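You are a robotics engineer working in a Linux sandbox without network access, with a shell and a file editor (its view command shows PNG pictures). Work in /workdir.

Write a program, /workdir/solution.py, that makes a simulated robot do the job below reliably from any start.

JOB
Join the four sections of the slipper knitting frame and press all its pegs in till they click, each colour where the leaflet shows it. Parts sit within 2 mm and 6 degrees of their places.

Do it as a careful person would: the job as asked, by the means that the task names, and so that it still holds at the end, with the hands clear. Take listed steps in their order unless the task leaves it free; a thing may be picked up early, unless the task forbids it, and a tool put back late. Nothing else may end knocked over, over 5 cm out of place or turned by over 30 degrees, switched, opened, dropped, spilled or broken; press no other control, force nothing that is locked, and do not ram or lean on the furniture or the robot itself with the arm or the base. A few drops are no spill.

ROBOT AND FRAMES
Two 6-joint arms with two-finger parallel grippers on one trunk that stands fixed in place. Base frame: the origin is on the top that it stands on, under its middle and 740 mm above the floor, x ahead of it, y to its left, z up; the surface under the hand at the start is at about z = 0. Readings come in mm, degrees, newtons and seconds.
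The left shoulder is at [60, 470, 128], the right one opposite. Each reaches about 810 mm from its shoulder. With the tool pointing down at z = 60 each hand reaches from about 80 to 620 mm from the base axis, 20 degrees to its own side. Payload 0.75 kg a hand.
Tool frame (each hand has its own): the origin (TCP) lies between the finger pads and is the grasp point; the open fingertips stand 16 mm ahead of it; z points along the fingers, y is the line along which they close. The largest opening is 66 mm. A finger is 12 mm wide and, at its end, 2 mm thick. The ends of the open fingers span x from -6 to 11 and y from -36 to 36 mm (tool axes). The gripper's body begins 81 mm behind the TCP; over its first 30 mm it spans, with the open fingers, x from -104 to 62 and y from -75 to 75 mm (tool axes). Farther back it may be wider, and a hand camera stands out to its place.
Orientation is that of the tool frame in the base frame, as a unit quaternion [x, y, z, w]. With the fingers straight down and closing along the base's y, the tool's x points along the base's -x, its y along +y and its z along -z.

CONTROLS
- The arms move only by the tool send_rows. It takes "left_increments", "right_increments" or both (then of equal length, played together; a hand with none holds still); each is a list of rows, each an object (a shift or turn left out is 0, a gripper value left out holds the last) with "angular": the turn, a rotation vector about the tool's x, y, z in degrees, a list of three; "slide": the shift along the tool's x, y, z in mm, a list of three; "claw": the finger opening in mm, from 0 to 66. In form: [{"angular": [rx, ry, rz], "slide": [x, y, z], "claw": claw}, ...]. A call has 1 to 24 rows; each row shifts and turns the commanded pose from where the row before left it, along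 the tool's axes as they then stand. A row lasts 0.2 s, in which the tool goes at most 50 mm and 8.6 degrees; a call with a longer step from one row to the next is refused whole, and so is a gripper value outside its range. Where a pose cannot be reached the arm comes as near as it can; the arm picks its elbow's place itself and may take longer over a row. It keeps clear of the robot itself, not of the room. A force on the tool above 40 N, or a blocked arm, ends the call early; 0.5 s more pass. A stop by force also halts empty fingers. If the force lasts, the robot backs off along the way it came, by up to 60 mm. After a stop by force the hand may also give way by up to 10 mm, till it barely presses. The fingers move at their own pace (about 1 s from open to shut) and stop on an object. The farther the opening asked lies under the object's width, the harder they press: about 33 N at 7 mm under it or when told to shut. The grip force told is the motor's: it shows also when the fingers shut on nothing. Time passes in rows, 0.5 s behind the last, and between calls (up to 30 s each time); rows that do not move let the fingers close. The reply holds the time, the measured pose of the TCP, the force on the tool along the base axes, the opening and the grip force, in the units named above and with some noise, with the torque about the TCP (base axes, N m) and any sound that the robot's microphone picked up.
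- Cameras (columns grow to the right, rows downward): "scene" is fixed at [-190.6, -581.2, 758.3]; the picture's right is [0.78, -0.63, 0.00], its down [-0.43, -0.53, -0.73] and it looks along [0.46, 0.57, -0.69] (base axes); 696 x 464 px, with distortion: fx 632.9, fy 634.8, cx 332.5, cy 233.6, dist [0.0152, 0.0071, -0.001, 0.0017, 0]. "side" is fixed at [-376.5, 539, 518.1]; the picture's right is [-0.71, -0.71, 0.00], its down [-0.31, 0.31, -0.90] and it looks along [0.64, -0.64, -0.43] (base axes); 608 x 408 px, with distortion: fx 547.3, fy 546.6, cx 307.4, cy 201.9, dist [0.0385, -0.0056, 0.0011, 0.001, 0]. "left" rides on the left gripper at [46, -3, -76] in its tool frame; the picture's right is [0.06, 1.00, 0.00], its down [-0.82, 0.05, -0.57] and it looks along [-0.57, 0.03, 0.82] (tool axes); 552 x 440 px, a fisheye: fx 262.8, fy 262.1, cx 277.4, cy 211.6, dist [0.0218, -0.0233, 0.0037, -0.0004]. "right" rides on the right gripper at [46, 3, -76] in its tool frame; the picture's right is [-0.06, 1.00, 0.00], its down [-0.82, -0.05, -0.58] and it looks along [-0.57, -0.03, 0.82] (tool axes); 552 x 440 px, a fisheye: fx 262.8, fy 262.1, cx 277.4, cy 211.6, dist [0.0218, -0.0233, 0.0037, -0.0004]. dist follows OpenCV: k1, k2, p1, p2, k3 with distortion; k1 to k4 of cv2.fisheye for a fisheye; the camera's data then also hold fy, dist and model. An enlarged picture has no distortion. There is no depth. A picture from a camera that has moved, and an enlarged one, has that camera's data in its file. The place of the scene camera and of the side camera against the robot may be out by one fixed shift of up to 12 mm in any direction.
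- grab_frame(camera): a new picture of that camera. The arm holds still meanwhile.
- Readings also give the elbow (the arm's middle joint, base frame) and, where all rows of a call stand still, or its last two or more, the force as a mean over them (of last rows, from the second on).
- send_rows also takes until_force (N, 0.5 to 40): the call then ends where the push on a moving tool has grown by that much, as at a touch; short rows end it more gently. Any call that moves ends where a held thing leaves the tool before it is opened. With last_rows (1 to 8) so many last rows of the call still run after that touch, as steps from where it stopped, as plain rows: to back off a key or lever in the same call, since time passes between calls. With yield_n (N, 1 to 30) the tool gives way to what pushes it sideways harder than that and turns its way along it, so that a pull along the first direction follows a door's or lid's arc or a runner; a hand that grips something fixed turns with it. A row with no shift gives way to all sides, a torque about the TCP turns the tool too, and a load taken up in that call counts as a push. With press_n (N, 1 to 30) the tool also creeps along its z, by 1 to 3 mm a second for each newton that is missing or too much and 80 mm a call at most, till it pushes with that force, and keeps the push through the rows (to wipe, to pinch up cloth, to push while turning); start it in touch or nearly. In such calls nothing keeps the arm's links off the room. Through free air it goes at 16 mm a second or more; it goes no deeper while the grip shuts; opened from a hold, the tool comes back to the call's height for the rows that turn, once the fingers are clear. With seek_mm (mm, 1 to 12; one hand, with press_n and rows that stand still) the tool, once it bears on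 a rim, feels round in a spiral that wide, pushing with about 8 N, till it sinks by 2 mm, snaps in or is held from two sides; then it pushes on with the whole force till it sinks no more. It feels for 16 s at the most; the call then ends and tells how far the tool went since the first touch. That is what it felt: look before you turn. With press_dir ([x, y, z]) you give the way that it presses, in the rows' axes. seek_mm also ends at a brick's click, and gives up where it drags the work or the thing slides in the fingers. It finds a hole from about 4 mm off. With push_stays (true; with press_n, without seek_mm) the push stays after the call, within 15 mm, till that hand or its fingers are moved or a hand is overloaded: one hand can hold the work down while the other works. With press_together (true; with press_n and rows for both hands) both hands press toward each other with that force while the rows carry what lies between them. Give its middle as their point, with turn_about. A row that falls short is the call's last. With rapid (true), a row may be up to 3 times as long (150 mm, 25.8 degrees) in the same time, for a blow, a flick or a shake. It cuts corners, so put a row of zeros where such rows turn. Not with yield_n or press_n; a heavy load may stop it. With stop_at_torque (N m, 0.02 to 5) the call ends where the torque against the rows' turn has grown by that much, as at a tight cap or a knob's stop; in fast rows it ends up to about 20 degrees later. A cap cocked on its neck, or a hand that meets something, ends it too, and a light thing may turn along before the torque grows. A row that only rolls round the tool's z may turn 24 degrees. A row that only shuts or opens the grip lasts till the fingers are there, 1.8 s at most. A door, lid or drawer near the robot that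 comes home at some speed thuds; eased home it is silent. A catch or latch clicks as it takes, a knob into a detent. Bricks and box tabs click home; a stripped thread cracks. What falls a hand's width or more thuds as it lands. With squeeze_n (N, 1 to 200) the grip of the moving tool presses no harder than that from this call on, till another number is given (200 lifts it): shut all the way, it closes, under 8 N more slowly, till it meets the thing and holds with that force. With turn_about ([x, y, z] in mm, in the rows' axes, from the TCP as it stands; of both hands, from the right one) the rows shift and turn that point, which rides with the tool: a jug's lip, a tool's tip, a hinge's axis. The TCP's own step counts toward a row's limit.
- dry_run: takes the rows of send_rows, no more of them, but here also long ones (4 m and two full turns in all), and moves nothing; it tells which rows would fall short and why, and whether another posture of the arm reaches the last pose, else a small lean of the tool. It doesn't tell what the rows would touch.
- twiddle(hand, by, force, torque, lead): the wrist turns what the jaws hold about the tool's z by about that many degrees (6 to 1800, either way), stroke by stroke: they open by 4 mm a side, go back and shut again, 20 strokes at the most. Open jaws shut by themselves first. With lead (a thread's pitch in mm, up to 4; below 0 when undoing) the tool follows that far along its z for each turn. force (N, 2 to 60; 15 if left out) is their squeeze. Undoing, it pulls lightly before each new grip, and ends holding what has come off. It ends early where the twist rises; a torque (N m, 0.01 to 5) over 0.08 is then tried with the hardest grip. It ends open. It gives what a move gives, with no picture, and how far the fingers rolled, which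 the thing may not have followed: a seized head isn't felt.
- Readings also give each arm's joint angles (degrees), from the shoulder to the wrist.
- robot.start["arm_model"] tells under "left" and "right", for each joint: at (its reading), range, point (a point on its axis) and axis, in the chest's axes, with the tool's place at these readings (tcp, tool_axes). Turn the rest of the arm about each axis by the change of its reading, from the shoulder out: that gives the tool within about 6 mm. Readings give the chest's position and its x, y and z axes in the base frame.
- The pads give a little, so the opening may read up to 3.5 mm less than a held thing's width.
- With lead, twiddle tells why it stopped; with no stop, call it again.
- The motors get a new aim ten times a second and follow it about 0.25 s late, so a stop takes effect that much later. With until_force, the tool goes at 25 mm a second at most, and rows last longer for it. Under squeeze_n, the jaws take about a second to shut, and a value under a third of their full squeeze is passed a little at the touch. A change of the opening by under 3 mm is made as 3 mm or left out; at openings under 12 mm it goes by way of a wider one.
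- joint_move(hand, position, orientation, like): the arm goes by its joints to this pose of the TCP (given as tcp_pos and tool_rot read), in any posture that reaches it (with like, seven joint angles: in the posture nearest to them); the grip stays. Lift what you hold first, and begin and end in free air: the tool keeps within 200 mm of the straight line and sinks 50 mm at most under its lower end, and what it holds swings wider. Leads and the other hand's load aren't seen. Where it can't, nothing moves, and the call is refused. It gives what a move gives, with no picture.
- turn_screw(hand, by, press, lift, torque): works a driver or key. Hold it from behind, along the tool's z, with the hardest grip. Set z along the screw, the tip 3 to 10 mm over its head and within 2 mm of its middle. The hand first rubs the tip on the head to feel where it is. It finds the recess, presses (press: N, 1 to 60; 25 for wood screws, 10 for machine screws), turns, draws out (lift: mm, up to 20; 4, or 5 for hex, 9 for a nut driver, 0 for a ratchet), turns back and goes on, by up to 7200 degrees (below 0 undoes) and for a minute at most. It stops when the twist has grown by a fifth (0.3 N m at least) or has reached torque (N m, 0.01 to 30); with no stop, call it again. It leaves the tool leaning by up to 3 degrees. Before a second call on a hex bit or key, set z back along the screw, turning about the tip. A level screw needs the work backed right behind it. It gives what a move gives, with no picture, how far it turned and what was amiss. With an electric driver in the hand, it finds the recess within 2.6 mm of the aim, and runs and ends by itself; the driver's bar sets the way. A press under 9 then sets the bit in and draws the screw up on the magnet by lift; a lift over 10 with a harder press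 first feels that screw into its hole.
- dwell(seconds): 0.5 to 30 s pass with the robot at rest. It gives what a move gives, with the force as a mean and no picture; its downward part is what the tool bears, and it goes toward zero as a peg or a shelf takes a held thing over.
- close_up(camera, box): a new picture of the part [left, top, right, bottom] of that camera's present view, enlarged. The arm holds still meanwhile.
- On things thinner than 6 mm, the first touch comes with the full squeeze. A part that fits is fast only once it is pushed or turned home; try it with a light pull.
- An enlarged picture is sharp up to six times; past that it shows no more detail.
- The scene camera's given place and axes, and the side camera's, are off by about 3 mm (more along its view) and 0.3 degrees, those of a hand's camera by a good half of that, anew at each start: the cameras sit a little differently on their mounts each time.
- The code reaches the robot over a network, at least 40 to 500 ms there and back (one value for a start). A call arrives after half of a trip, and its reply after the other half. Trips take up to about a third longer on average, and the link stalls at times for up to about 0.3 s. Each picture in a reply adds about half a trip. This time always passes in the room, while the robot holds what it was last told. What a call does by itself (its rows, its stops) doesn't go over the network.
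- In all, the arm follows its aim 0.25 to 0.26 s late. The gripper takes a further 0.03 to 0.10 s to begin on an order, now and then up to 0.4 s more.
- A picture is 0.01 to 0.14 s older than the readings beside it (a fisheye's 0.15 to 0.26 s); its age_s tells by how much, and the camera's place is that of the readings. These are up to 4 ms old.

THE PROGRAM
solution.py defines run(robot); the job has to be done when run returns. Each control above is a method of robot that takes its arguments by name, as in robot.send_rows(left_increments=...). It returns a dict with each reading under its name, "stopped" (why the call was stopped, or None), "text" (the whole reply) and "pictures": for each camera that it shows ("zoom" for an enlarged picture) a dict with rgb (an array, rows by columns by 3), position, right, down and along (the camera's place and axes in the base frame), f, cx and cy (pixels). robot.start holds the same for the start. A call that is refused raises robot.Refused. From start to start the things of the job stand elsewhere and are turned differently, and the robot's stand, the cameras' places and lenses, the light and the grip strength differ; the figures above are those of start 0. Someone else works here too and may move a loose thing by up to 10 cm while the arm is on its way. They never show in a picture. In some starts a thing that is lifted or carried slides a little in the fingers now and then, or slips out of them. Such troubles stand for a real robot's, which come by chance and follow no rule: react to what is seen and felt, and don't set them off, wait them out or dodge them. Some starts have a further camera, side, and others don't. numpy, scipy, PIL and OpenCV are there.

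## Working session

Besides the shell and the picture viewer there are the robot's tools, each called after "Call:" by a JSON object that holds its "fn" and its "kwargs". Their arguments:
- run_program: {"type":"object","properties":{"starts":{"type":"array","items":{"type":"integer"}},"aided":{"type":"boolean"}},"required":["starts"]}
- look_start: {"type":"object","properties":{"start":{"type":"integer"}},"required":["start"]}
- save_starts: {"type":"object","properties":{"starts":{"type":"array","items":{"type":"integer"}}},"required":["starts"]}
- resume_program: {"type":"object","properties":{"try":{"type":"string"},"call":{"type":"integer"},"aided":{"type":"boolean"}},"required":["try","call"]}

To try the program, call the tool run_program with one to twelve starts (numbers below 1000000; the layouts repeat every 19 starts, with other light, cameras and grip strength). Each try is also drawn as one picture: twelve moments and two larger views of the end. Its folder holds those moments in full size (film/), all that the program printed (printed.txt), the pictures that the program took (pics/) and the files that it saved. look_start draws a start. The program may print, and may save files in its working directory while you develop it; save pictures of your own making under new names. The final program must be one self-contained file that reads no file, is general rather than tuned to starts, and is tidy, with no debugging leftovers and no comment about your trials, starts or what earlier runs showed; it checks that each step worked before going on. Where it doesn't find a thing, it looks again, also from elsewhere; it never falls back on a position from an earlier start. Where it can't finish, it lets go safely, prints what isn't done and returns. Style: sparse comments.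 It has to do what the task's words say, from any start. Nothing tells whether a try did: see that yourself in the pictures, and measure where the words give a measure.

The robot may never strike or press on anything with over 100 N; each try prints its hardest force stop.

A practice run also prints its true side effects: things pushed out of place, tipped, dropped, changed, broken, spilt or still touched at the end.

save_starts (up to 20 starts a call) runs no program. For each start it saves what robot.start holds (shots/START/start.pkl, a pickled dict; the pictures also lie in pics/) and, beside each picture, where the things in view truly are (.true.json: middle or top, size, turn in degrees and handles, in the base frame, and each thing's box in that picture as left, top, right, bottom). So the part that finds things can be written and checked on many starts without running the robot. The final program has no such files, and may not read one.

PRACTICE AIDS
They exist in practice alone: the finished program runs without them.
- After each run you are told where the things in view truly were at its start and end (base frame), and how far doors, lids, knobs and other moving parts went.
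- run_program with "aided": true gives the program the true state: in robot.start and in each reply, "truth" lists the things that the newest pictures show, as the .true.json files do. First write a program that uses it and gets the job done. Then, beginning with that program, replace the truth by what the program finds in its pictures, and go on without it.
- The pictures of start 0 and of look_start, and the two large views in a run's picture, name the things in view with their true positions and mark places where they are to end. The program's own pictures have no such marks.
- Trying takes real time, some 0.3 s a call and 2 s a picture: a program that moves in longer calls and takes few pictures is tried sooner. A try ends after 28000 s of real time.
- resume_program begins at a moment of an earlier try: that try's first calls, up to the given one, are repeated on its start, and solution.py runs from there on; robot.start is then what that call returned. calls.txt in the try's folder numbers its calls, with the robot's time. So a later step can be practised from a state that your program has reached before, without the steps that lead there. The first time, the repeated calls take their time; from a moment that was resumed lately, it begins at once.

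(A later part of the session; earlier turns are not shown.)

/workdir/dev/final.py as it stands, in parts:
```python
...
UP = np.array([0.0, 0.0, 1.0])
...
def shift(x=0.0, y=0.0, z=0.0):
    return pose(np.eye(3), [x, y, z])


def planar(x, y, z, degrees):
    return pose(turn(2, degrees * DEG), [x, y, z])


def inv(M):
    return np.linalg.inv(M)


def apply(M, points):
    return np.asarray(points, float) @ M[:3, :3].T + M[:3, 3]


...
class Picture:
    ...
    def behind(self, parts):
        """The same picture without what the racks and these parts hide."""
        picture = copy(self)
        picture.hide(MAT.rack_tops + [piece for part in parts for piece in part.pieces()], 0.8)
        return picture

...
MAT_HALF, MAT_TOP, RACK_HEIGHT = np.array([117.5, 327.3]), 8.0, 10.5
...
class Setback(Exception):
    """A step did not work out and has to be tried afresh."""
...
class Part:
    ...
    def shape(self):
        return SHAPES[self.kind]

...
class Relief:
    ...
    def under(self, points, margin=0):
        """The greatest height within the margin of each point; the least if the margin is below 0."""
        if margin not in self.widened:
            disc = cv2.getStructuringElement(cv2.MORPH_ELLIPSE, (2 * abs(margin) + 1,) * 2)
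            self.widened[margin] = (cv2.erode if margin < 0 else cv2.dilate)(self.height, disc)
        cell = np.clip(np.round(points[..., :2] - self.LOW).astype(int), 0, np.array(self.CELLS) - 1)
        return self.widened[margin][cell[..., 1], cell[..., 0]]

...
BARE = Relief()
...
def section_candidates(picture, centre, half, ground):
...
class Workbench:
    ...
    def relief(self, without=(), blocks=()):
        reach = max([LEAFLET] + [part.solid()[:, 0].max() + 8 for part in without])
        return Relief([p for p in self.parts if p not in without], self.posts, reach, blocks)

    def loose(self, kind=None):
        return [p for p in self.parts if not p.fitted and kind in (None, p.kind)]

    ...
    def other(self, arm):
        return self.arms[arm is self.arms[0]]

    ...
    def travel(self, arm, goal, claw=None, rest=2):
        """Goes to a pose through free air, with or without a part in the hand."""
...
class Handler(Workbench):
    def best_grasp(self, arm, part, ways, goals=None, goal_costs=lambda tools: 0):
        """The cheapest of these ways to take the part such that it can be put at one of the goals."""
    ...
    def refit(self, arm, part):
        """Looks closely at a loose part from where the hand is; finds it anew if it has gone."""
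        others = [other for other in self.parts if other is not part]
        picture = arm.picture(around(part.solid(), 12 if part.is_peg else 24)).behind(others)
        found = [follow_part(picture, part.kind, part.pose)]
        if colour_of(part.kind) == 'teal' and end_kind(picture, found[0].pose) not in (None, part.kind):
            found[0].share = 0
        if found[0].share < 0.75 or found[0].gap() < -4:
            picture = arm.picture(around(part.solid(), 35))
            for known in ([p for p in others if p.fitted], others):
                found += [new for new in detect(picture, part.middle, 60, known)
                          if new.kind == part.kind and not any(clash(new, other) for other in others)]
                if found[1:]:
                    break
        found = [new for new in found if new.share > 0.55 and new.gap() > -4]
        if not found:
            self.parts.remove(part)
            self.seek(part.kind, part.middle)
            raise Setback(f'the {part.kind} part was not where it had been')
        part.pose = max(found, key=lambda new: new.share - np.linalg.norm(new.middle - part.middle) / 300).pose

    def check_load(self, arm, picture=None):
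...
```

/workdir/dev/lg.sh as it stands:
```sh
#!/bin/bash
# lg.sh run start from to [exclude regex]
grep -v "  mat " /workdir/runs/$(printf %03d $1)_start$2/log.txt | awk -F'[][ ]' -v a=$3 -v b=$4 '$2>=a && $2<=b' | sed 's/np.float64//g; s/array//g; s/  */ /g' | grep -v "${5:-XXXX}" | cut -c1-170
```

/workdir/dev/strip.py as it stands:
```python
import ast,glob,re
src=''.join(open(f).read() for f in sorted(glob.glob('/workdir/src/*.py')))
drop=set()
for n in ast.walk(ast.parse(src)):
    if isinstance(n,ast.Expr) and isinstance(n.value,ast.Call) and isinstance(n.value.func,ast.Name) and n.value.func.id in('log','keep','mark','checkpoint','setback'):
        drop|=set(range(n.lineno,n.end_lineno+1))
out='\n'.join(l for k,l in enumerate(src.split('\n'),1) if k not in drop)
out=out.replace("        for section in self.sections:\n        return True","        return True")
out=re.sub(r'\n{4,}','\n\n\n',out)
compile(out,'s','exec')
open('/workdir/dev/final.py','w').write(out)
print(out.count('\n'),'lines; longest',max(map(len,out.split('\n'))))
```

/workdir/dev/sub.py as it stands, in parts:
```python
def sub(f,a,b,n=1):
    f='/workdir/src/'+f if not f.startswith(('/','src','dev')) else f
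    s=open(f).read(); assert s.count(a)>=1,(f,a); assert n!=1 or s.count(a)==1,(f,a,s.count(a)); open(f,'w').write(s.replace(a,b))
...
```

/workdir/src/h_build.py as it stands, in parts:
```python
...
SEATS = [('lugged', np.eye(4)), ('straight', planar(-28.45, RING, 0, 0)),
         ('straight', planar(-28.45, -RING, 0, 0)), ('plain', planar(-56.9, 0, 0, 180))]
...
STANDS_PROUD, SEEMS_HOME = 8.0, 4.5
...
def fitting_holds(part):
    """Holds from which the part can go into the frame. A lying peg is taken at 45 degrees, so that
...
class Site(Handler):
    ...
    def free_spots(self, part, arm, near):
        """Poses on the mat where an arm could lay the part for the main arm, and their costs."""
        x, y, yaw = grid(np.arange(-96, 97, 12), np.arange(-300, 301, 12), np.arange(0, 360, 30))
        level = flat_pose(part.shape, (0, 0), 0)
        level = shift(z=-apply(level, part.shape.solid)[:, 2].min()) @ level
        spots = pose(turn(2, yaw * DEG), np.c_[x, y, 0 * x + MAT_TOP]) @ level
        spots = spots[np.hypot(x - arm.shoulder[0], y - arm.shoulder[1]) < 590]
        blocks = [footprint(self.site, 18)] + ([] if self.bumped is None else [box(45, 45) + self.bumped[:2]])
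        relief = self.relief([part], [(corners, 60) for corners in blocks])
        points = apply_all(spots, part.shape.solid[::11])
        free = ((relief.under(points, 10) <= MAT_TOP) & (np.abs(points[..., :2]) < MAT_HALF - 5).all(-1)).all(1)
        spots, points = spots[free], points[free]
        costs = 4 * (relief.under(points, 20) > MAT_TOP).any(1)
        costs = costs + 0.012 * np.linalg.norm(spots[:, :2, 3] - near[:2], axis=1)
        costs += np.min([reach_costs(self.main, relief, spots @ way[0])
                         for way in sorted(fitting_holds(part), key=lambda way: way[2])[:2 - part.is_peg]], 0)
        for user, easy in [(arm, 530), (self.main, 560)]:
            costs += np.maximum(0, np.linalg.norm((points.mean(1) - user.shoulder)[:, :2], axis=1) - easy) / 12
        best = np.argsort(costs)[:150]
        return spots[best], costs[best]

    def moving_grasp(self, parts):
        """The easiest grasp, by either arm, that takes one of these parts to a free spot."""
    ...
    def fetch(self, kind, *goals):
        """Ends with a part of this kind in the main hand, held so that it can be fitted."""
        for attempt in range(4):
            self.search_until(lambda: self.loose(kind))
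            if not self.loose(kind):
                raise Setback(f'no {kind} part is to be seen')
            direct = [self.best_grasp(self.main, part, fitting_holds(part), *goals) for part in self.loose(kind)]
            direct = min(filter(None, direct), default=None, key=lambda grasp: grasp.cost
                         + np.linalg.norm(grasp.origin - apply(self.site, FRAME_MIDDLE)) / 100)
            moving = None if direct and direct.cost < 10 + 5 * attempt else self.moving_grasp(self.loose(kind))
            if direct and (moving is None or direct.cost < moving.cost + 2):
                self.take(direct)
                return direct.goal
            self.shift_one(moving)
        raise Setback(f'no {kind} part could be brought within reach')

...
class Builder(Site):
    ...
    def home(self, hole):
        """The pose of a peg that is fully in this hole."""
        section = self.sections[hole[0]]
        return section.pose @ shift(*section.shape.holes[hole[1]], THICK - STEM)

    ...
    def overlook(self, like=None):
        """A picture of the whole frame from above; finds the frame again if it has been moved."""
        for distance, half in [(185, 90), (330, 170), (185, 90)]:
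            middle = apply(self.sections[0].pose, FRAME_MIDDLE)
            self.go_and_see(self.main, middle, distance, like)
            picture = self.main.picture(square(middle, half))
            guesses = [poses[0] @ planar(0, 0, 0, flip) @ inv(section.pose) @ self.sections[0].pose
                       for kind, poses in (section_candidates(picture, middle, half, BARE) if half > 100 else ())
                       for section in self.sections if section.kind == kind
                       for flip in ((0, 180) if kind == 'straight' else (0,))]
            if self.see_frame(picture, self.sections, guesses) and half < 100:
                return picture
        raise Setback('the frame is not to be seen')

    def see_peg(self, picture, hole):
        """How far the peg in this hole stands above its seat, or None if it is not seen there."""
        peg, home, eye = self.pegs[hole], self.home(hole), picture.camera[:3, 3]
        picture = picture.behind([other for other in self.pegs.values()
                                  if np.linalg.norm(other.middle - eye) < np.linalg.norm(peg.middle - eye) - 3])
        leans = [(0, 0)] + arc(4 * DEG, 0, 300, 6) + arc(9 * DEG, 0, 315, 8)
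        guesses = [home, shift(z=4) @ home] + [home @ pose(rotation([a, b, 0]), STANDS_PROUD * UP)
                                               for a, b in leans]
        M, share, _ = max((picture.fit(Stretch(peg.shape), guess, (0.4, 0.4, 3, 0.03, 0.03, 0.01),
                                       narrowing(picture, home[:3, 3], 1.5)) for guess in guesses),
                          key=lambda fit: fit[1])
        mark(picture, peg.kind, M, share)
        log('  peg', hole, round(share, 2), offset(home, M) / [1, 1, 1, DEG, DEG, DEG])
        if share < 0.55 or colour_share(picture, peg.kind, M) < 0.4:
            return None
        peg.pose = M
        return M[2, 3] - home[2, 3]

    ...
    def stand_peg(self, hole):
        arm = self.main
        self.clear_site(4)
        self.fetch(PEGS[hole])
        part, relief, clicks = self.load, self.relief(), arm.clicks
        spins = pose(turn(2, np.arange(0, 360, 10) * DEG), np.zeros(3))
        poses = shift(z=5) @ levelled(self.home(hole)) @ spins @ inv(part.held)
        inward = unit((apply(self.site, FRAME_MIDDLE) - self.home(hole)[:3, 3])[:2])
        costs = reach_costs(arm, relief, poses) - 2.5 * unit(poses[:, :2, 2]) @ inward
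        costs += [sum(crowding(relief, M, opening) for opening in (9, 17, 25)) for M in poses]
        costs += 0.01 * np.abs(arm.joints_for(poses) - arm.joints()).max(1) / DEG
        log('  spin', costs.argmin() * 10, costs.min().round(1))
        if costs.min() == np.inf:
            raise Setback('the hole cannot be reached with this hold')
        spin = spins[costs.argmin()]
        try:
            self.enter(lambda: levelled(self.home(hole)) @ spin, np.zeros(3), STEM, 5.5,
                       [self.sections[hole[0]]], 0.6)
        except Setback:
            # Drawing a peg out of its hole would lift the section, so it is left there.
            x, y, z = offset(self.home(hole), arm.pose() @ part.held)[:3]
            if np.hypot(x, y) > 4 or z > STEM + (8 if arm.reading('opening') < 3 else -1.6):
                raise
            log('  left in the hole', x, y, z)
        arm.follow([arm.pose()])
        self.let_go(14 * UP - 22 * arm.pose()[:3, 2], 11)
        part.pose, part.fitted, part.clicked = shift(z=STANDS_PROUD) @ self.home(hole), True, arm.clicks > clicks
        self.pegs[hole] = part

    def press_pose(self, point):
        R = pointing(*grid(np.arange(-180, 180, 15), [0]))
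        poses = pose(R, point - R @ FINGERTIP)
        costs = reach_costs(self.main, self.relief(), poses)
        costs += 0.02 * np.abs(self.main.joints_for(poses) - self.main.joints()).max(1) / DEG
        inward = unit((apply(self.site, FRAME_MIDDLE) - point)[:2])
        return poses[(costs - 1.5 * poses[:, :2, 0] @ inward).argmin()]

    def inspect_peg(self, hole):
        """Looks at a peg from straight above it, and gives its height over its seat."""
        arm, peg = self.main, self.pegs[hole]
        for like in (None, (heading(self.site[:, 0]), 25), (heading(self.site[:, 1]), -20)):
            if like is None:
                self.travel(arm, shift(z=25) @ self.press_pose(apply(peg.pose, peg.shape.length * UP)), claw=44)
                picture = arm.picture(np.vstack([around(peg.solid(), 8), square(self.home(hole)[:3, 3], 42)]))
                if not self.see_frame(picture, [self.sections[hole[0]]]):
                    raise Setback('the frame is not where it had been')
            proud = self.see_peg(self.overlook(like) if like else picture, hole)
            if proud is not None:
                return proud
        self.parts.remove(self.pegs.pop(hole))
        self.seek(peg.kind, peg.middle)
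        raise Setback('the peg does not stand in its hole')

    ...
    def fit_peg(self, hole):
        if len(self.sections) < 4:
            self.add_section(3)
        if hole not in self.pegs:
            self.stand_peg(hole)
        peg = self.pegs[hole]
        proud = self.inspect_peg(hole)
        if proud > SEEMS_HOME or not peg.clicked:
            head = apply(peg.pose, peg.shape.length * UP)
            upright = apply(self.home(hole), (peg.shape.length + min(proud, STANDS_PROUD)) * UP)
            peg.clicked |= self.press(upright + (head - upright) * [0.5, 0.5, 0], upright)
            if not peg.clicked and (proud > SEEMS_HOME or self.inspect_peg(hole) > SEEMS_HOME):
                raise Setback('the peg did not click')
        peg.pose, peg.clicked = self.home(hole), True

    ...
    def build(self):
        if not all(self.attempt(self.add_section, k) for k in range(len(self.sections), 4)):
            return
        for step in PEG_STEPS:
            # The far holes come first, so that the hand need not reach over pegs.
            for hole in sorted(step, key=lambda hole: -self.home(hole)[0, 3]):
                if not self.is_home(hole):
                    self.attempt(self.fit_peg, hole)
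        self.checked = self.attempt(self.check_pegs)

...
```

```bash
cd /workdir/dev && ./lg.sh 21 29 0 400 'mat |miss|in hand|frame|lugged [01]|straight [01]' | cut -c1-200
```

```text
[232 0] STEP check_joints ()
[234 410] frame 0.84 [ 0.24 0.41 -0.04 0.05 0.06 -0.01]
[234 410] lugged 0.99 [-0. -0. 0. -0. -0.01 -0.01]
[234 410] straight 0.96 [-0.41 -1.48 -0. 0. -0. 2.98]
[234 410] straight 0.97 [ 0.04 0.02 -0. -0.01 0. -0.02]
[234 410] joined [([ 0.25, -1. , 0.19, 0.31, 0.07, 2.4 ]), ([ 0.36, -0.21, 0.06, 0.07, 0.24, 0.61])]
[234 410] out of seat 0.9578246392896783 0.9698795180722891
[236 412] extra white [-46.63 79.17 12.85] 0.9441340782122905
[236 412] SETBACK the straight section is not in its seat
[238 418] frame 0.9 [-0.21 -0.06 0.19 -0.02 0.05 -0. ]
[238 418] lugged 0.9 [-0. -0. -0. -0. -0.01 0. ]
[238 418] joined []
[238 418] STEP check_joints ()
[240 422] frame 0.88 [ 0.53 0.16 0.13 0.01 0.01 -0.03]
[240 422] lugged 0.87 [ 0. 0. -0. -0. -0.01 -0. ]
[240 422] joined []
[240 422] == checkpoint 
[240 422] STEP add_section (3,)
[240 422] take straight [ 18.5 180.1 16.5] left cost 3.3 36.3 0
[242 429] refit straight [((0.98), (-0.8), ([-0.48, -0.59, -0.25]))]
[247 436] at grasp [-0.07 -0.08 -0.04] [ 0.4 -0.9 -0.7]
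[249 439] opening 21.2 33.5
[250 439] in hand straight 0.9 [ 0.01 -0.03 -0.09 0.57 0.22 -0.99]
[252 444] in hand straight 0.94 [-0.05 0.01 0.08 0.05 0.2 0.04]
[254 448] down [ 2.24 -0.87 -0.42] [ 1.1 -1.3 -0.1]
[258 452] refit straight [((0.96), (-1.4), ([ 0.17, -0.83, -0.87]))]
[258 452] take straight [-52.64 182.45 15.24] left cost 3.8 36.3 0
[260 456] refit straight [((0.98), (-1.1), ([-0.36, 0.1 , 0.85]))]
[263 461] at grasp [ 0.07 -1.05 0.57] [ 0.4 -0.1 -0.7]
[265 464] opening 21.0 33.1
[266 464] in hand straight 0.8 [-0.2 -0.32 0.69 -2.11 0.21 -0.09]
[268 467] in hand straight 0.89 [ 0.04 0.13 -0.15 2.41 -0.09 0.02]
[270 470] down [1.89 0.49 0.73] [-0.6 0.2 -0.2]
[274 474] refit straight [((0.95), (-0.9), ([-0.29, -0.37, -0.61]))]
[274 474] take straight [ 2.44 46.28 16.13] left cost 0.0 36.3 0
[276 478] refit straight [((0.91), (-1.0), ([-1.85, 1.09, 0.02]))]
[279 483] at grasp [-0.32 1.05 -0.06] [0.2 1. 0.6]
[281 486] opening 21.0 32.5
[282 486] in hand straight 0.91 [-1.05 -0.18 0.1 0.09 0.03 -0.33]
[284 490] in hand straight 0.88 [ 0.04 -0. -0.05 -0.03 -0.13 0.06]
[284 490] frame 0.87 [ 2.52 1.46 0.71 -0.36 0.25 1.12]
[287 493] in hand straight 0.84 [-0.01 0.01 -0.04 -0.05 -0.02 -0. ]
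[287 493] frame 0.87 [-0.13 0.1 -0.08 0.04 0.02 0.01]
[287 493] miss [0.97 0.56] [-0.27 -0.09 -0.05] 5.3
[288 495] miss [0.06 0.09] [-0.02 -0.01 0.03] 5.4
[290 497] in hand straight 0.88 [ 0.02 0.03 0.03 0.4 0.08 -0.01]
[290 497] frame 0.85 [ 0.06 0.71 -0.13 0.05 0.06 -0.71]
[290 497] entered? 0 [-0.56 0.56 -1.27] 1.3 [ 0.87 -1.27 0.58] [-1.3 2.4 0.4]
[292 498] in hand straight 0.89 [-0.01 -0.01 -0.01 -0.04 -0.08 0.03]
[292 498] frame 0.87 [-0.13 0.15 0.06 0.02 -0.03 -0.02]
[292 498] entered? 3 [ 0.28 -0.23 -1.37] 1.4 [ 0.72 -1.14 0.62] [ 0.8 -1.1 0.6]
[294 500] in hand straight 0.89 [-0.01 0.02 0.02 0.02 0.05 -0.04]
[294 500] frame 0.85 [-0.07 -0.33 -0.79 0.01 -0.08 0.11]
[294 500] entered? 3 [ 0.13 -0.16 -1.69] 1.7 [ 0.7 -1.11 0.48] [-0.2 0.5 4. ]
[296 501] in hand straight 0.83 [-0.17 -0.02 0.17 -0.28 0.07 -0.01]
[296 501] frame 0.86 [ 0.09 0.62 0.65 -0.04 0.07 -0.37]
[296 501] entered? 3 [-0.32 0.46 -4.23] 4.2 [ 1.3 -1.39 1.12] [0.8 0.1 1. ]
[299 505] in hand straight 0.8 [ 0.02 0.02 0.04 -0.11 0.08 -0.04]
[299 505] frame 0.84 [-1.68 0.18 0.26 0.03 0.1 -0.88]
[299 505] seated [-0.14 -0. 2.24 0.02 0.26 0.98] [1.2 0. 2. ]
[301 507] in hand straight 0.79 [ 0.05 -0.01 -0.04 0.15 0.05 0.05]
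[301 507] frame 0.92 [ 0.91 1.47 -0.21 0. 0.02 -0.87]
[301 507] seated [ 0.13 -0.57 0.09 0.24 -0.08 1.91] [ 0.6 -0.6 8.2]
[306 513] frame 0.96 [ 0.65 0.54 -0.73 0.22 -0.53 -0.32]
[306 513] lugged 0.97 [-0.01 0.02 0.02 -0. -0.02 -0.03]
[306 513] straight 0.95 [ 0.16 -0.02 -0. 0. 0. 0.12]
[306 513] joined [([ 0.28, -0.62, 0.19, 0.32, 0.02, 2.06])]
[306 513] take straight [-94.39 12.15 16.39] left cost 0.0 36.3 0
[308 521] refit straight [((0.96), (-1.1), ([-0.7 , 0.6 , 0.02]))]
[313 528] at grasp [-0.45 0.61 0.61] [ 0.3 -0.8 0.5]
[315 531] opening 21.0 33.1
[316 531] in hand straight 0.83 [-0.02 0.12 0.23 -0.35 0.1 0.08]
[318 534] in hand straight 0.9 [-0. 0.18 -0.13 -0.15 -0.09 -0.35]
[318 534] frame 0.9 [-0.05 0.63 0.78 0.61 0.22 0.03]
[320 536] in hand straight 0.86 [-0.04 -0.11 0.12 0.17 0.07 0.28]
[320 536] frame 0.85 [-0.41 -0.55 -0.27 -0.08 0.09 0.02]
[320 536] miss [0.36 1.04] [ 0.2 -0.63 -0.3 ] 5.7
[321 538] miss [0.16 1.06] [ 0.2 -0.64 0.11] 5.7
[322 539] miss [0.2 0.95] [ 0.2 -0.64 0.03] 5.7
[323 540] miss [ 0.14 -0.51] [ 0.11 -0.23 0.02] 5.7
[325 542] in hand straight 0.84 [-0.01 -0.08 -0.02 0.02 0.07 0.1 ]
[325 542] frame 0.88 [ 0.04 -0.17 0.05 -0.04 -0.04 -0.05]
[325 542] entered? 0 [-0.86 0.42 -1.6 ] 1.6 [ 0.77 -0.52 0.07] [-2.1 -0.6 0.7]
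[327 544] in hand straight 0.84 [ 0.03 -0.02 -0.07 -0.02 0.02 0.02]
[327 544] frame 0.89 [ 0.07 0.19 0.05 -0.04 -0.02 -0.05]
[327 544] entered? 3 [-0.67 0.23 -2.22] 2.2 [ 0.79 -0.49 0.14] [-0.2 -0.1 0.4]
[330 548] in hand straight 0.79 [-0.18 0.09 0.23 0.93 -0.07 -0.05]
[330 548] frame 0.88 [-1.29 0.13 0.01 -0.02 0.37 0.42]
[330 548] seated [ 0.69 0. 0.33 -0.93 0.13 -0.38] [-0.2 -0.1 5.6]
[335 554] frame 0.92 [ 1.02 0.33 -0.39 -0.5 -0.39 0.26]
[335 554] lugged 1.0 [-0.01 -0.01 -0. -0. -0.02 0.03]
[335 554] straight 0.96 [ 0.22 0.38 -0. 0. 0. -1.25]
[335 554] straight 0.95 [-0. -0.02 -0. -0. -0. 0. ]
[335 554] joined [([ 0.51, -0.2 , 0.2 , 0.33, 0.05, 0.79]), ([ 0.68, -0.42, 0.18, -0.33, -0.05, 0.6 ])]
[335 554] take plain [ -71.65 -108.85 16.04] left cost 2.1 37.5 0
[337 562] refit plain [((0.93), (-1.5), ([-0.46, -0.96, 0.05]))]
[344 572] at grasp [-0.01 1.18 -1.91] [ 1. -0.9 -0.8]
[346 575] opening 22.2 33.2
[347 575] in hand plain 0.9 [-0.45 0.61 -0.15 0.28 -0.4 -1.58]
[350 582] in hand plain 0.93 [-0.04 0.09 0.09 0.24 0.25 -0.04]
[350 582] frame 0.89 [ 0.11 -0.63 0.23 0.12 -0.23 0.13]
[350 582] straight 1.0 [-0.08 0.03 -0. -0. 0. -0.19]
[350 582] straight 0.0 [-0. 0. 0. 0. 0. 0.]
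[353 585] in hand plain 0.93 [-0.03 -0.01 0.01 -0.05 0.01 -0. ]
[353 585] frame 0.87 [ 0.09 -0.2 0.11 -0.04 0.02 0.08]
[353 585] straight 1.0 [-0.05 0. -0. 0. 0. -0.03]
[353 585] straight 0.0 [ 0. 0. 0. -0. -0. -0.]
[353 585] miss [ 1.33 -0.71] [0.13 0.26 0.11] 4.7
[354 586] miss [0.37 0.63] [-0.11 0.6 -0.24] 4.6
[355 588] miss [ 0.8 -0.09] [ 0.02 0.25 -0.13] 5.0
[356 589] miss [-0.11 0.13] [-0.34 0.35 -0.02] 5.0
[358 591] in hand plain 0.94 [ 0.02 0.02 0.02 0.02 -0.02 0.02]
[358 591] frame 0.85 [ 0.45 0.33 0.16 -0.01 -0.03 -0.11]
[358 591] straight 1.0 [-0.06 0.01 0. -0. 0. -0.1 ]
[358 591] straight 0.0 [ 0. 0. -0. 0. 0. 0.]
[358 591] entered? 0 [-0.14 0.25 -2.58] 2.1 [-0.73 0.71 -0.05] [-1. 3.3 -1. ]
[360 593] in hand plain 0.95 [-0. -0.01 -0.02 0.03 -0.01 0.01]
[360 593] frame 0.84 [-0.11 -0.27 -0.24 -0. 0.27 0.54]
[360 593] straight 1.0 [-0.02 0. -0. 0. 0. 0.01]
[360 593] straight 0.0 [-0. 0. 0. 0. 0. 0.]
[360 593] entered? 3 [-0.08 -0.78 -2.5 ] 2.2 [-0.45 0.43 -0.58] [ 0.4 -0.1 -0.6]
[363 597] in hand plain 0.92 [ 0.02 0. -0.04 0.08 0.04 0.06]
[363 597] frame 0.78 [-0.99 -1.09 -0.15 -0.1 0.21 -0.04]
[363 597] seated [ 1.22 -0.39 0.47 0.19 -0.25 -0.04] [ 0.5 -2.4 5.1]
[368 603] frame 0.88 [-0.22 0.88 -1.16 0.24 -0.29 0.07]
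[368 603] lugged 0.98 [-0.1 -0.08 0.01 0. -0.01 0.16]
[368 603] straight 0.91 [-0.63 0.18 -0. -0. -0. -0.47]
[368 603] straight 0.75 [-0.99 -0.24 0. -0. -0. -0.25]
[368 603] plain 0.96 [-0.09 -0.05 0.01 -0. -0.01 -0.09]
[368 603] joined [([-0.13, 0.18, 0.19, 0.32, 0.07, -0.16]), ([-0.3 , -0.5 , 0.18, -0.33, -0.04, 0.19]), ([ 0.54, -0.13, 0.11, -0.21, -0.12, 0. ])]
[368 603] gone white [45.78 95.54 13.66]
[368 603] == checkpoint 
[368 603] DONE
```

```bash
cd /workdir && cat > /tmp/e.py <<'E'
from sub import *
sub('src/g_hand.py','''        part.pose = max(found, key=lambda new: new.share - np.linalg.norm(new.middle - part.middle) / 300).pose
''','''        best = max(found, key=lambda new: new.share - np.linalg.norm(new.middle - part.middle) / 300)
        part.pose = best.pose
''')
sub('src/h_build.py','''        free = ((relief.under(points, 10) <= MAT_TOP) & (np.abs(points[..., :2]) < MAT_HALF - 5).all(-1)).all(1)
''','''        on_mat = (np.abs(points[..., :2]) < MAT_HALF - 5).all(-1)
        free = (on_mat & (relief.under(points, 10) <= MAT_TOP)).all(1)
''')
sub('src/h_build.py','''            costs += np.maximum(0, np.linalg.norm((points.mean(1) - user.shoulder)[:, :2], axis=1) - easy) / 12
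''','''            reach = np.linalg.norm((points.mean(1) - user.shoulder)[:, :2], axis=1)
            costs += np.maximum(0, reach - easy) / 12
''')
sub('src/h_build.py','''            if not self.loose(kind):
                raise Setback(f'no {kind} part is to be seen')
            direct = [self.best_grasp(self.main, part, fitting_holds(part), *goals) for part in self.loose(kind)]
''','''            parts = self.loose(kind)
            if not parts:
                raise Setback(f'no {kind} part is to be seen')
            direct = [self.best_grasp(self.main, part, fitting_holds(part), *goals) for part in parts]
''')
sub('src/h_build.py','''else self.moving_grasp(self.loose(kind))''','''else self.moving_grasp(parts)''')
sub('src/h_build.py','''            guesses = [poses[0] @ planar(0, 0, 0, flip) @ inv(section.pose) @ self.sections[0].pose
                       for kind, poses in (section_candidates(picture, middle, half, BARE) if half > 100 else ())
                       for section in self.sections if section.kind == kind
''','''            candidates = section_candidates(picture, middle, half, BARE) if half > 100 else ()
            guesses = [poses[0] @ planar(0, 0, 0, flip) @ inv(section.pose) @ self.sections[0].pose
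                       for kind, poses in candidates for section in self.sections if section.kind == kind
''')
sub('src/h_build.py','''        picture = picture.behind([other for other in self.pegs.values()
                                  if np.linalg.norm(other.middle - eye) < np.linalg.norm(peg.middle - eye) - 3])
''','''        distance = np.linalg.norm(peg.middle - eye)
        picture = picture.behind([other for other in self.pegs.values()
                                  if np.linalg.norm(other.middle - eye) < distance - 3])
''')
sub('src/h_build.py','''        part.pose, part.fitted, part.clicked = shift(z=STANDS_PROUD) @ self.home(hole), True, arm.clicks > clicks
''','''        part.pose = shift(z=STANDS_PROUD) @ self.home(hole)
        part.fitted, part.clicked = True, arm.clicks > clicks
''')
sub('src/h_build.py','''                self.travel(arm, shift(z=25) @ self.press_pose(apply(peg.pose, peg.shape.length * UP)), claw=44)
''','''                head = apply(peg.pose, peg.shape.length * UP)
                self.travel(arm, shift(z=25) @ self.press_pose(head), claw=44)
''')
sub('src/h_build.py','''for k in range(len(self.sections), 4)):
            return''','''for k in range(len(SEATS))):
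            return''')
E
PYTHONPATH=dev python /tmp/e.py && ./build.sh && python dev/strip.py && python dev/lint.py && cp dev/final.py solution.py && cp -r src ck/src_022 && sed -n '/^    def see_frame/,/^    def overlook/p' solution.py && tail -95 solution.py; grep -n "log(\|DEV\|pickle\|open(" solution.py
```

```text
2149 lines; longest 110
undefined set()
    def see_frame(self, picture, each=(), guesses=()):
        """Fits the frame as a whole, then some sections on their own; says whether it was found."""
        picture = picture.behind([self.load] if self.load else [])
        M, frame = self.sections[0].pose, self.with_pegs(self.sections)
        whole = Joined(self.with_pegs(self.sections, True), frame, M)

        def fit(guess, play):
            found, share, _ = picture.fit(whole, levelled(guess), (5, 5, 2, 0.005, 0.005, 0.05),
                                          narrowing(picture, M[:3, 3], play))
            return share - 0.15 * (end_kind(picture, found) == 'plain'), share, found

        best = max([fit(M, 1.5)] + [fit(guess, 3.5) for guess in [M, *guesses]], key=by_score)
        pivot = apply((each or self.sections)[-1].pose, (each or self.sections)[-1].shape.middle)
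        for x, y in [(0, 0)] + arc(12, 0, 300, 6):
            if best[0] < (0.65 if x else 0.8):
                best = max(best, fit(picture.snap(whole, shift(x, y) @ M, pivot, 7, 6), 2), key=by_score)
        _, share, found = best
        if share < 0.5:
            return False
        self.move_frame(self.sections, found @ inv(M))
        for section in each:
            shape, section.share = Joined(self.with_pegs([section], True), frame, section.pose), -1
            for aside in (0, 1, -1):
                if section.share < 0.8:
                    found, share, _ = picture.fit(shape, section.pose @ shift(y=aside),
                                                  (0.5, 0.5, 0.05, 0.001, 0.001, 0.015),
                                                  narrowing(picture, section.middle, 1.5))
                    if share > section.share + 0.05:
                        M, section.share = found, share
            if section.share > 0.6:
                self.move_frame([section], M @ inv(section.pose))
        return True

    def overlook(self, like=None):

    def press(self, head, axis):
        """Pushes down on a peg's head with the shut fingertips, ever harder, till a click is heard."""
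        arm, clicks = self.main, self.main.clicks
        M = self.press_pose(head)
        if np.linalg.norm(offset(arm.pose(), shift(z=25) @ M) * [1, 1, 1, 40, 40, 40]) > 20:
            self.travel(arm, shift(z=25) @ M)
        arm.move(shift(z=4) @ M, claw=0)
        arm.settle(shift(z=4) @ M, 1.3, 3)
        with suppress(Stopped):
            arm.sink(FINGERTIP, arm.pose()[2, 3] - M[2, 3] + 1)
            for newtons in (10, 7, 6, 6, 5, 4, 4, 4):
                if arm.clicks == clicks:
                    arm.lean_on(FINGERTIP, newtons, 0.6 * (axis - apply(arm.pose(), FINGERTIP))[:2])
        arm.follow([shift(z=dz) @ arm.pose() for dz in (0, 8, 16, 28)], rest=1)
        return arm.clicks > clicks

    def fit_peg(self, hole):
        if len(self.sections) < 4:
            self.add_section(3)
        if hole not in self.pegs:
            self.stand_peg(hole)
        peg = self.pegs[hole]
        proud = self.inspect_peg(hole)
        if proud > SEEMS_HOME or not peg.clicked:
            head = apply(peg.pose, peg.shape.length * UP)
            upright = apply(self.home(hole), (peg.shape.length + min(proud, STANDS_PROUD)) * UP)
            peg.clicked |= self.press(upright + (head - upright) * [0.5, 0.5, 0], upright)
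            if not peg.clicked and (proud > SEEMS_HOME or self.inspect_peg(hole) > SEEMS_HOME):
                raise Setback('the peg did not click')
        peg.pose, peg.clicked = self.home(hole), True

    def check_pegs(self):
        """Looks the pegs over from two sides, and sees to those that are not plainly home."""
        doubtful = list(self.pegs)
        for turned, tilt in [(90, 30), (-90, 30), (90, -20), (-90, -20)]:
            if doubtful:
                picture = self.overlook((heading(self.site[:, 0]) + turned, tilt))
                heights = {hole: self.see_peg(picture, hole) for hole in doubtful}
                doubtful = [hole for hole, proud in heights.items() if proud is None or proud > SEEMS_HOME]
        for hole in doubtful + [hole for hole in PEGS if not self.is_home(hole)]:
            self.fit_peg(hole)

    # ------------------------------------------------------------ the whole job

    def attempt(self, step, *args):
        """Tries a step several times; says whether it was done."""
        for attempt in range(10):
            try:
                if attempt or self.load:
                    self.free_hands()
                    if self.sections:
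                        self.check_joints()
                step(*args)
                return True
            except (Setback, self.robot.Refused, np.linalg.LinAlgError) as trouble:
                print('Setback:', trouble)
        return False

    def take_stock(self):
        if not (self.attempt(self.find_mat) and all(self.attempt(self.survey, arm) for arm in self.arms)):
            return False
        return self.attempt(self.search_until, lambda: not any(map(self.missing, KIT)))

    def build(self):
        if not all(self.attempt(self.add_section, k) for k in range(len(SEATS))):
            return
        for step in PEG_STEPS:
            # The far holes come first, so that the hand need not reach over pegs.
            for hole in sorted(step, key=lambda hole: -self.home(hole)[0, 3]):
                if not self.is_home(hole):
                    self.attempt(self.fit_peg, hole)
        self.checked = self.attempt(self.check_pegs)

    def stand_clear(self):
        if self.load or min(arm.pose()[2, 3] for arm in self.arms) < 90:
            self.free_hands()
        for arm in self.arms:
            self.park(arm)

    def undone(self):
        names = ['lugged end', 'first straight', 'second straight', 'plain end']
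        undone = [f'the {name} is not joined' for name in names[len(self.sections):]]
        undone += [f'the {colour} peg is not home in hole {n + 1} of the {names[k]}'
                   for (k, n), colour in PEGS.items() if not self.is_home((k, n))]
        return undone or ([] if self.checked else ['the finished frame could not be checked'])


def run(robot):
    job = Builder(robot)
    if job.take_stock():
        job.build()
    job.attempt(job.stand_clear)
    undone = '; '.join(job.undone())
    print(f'Not done: {undone}.' if undone else 'The frame is joined and all its pegs are home.')
```

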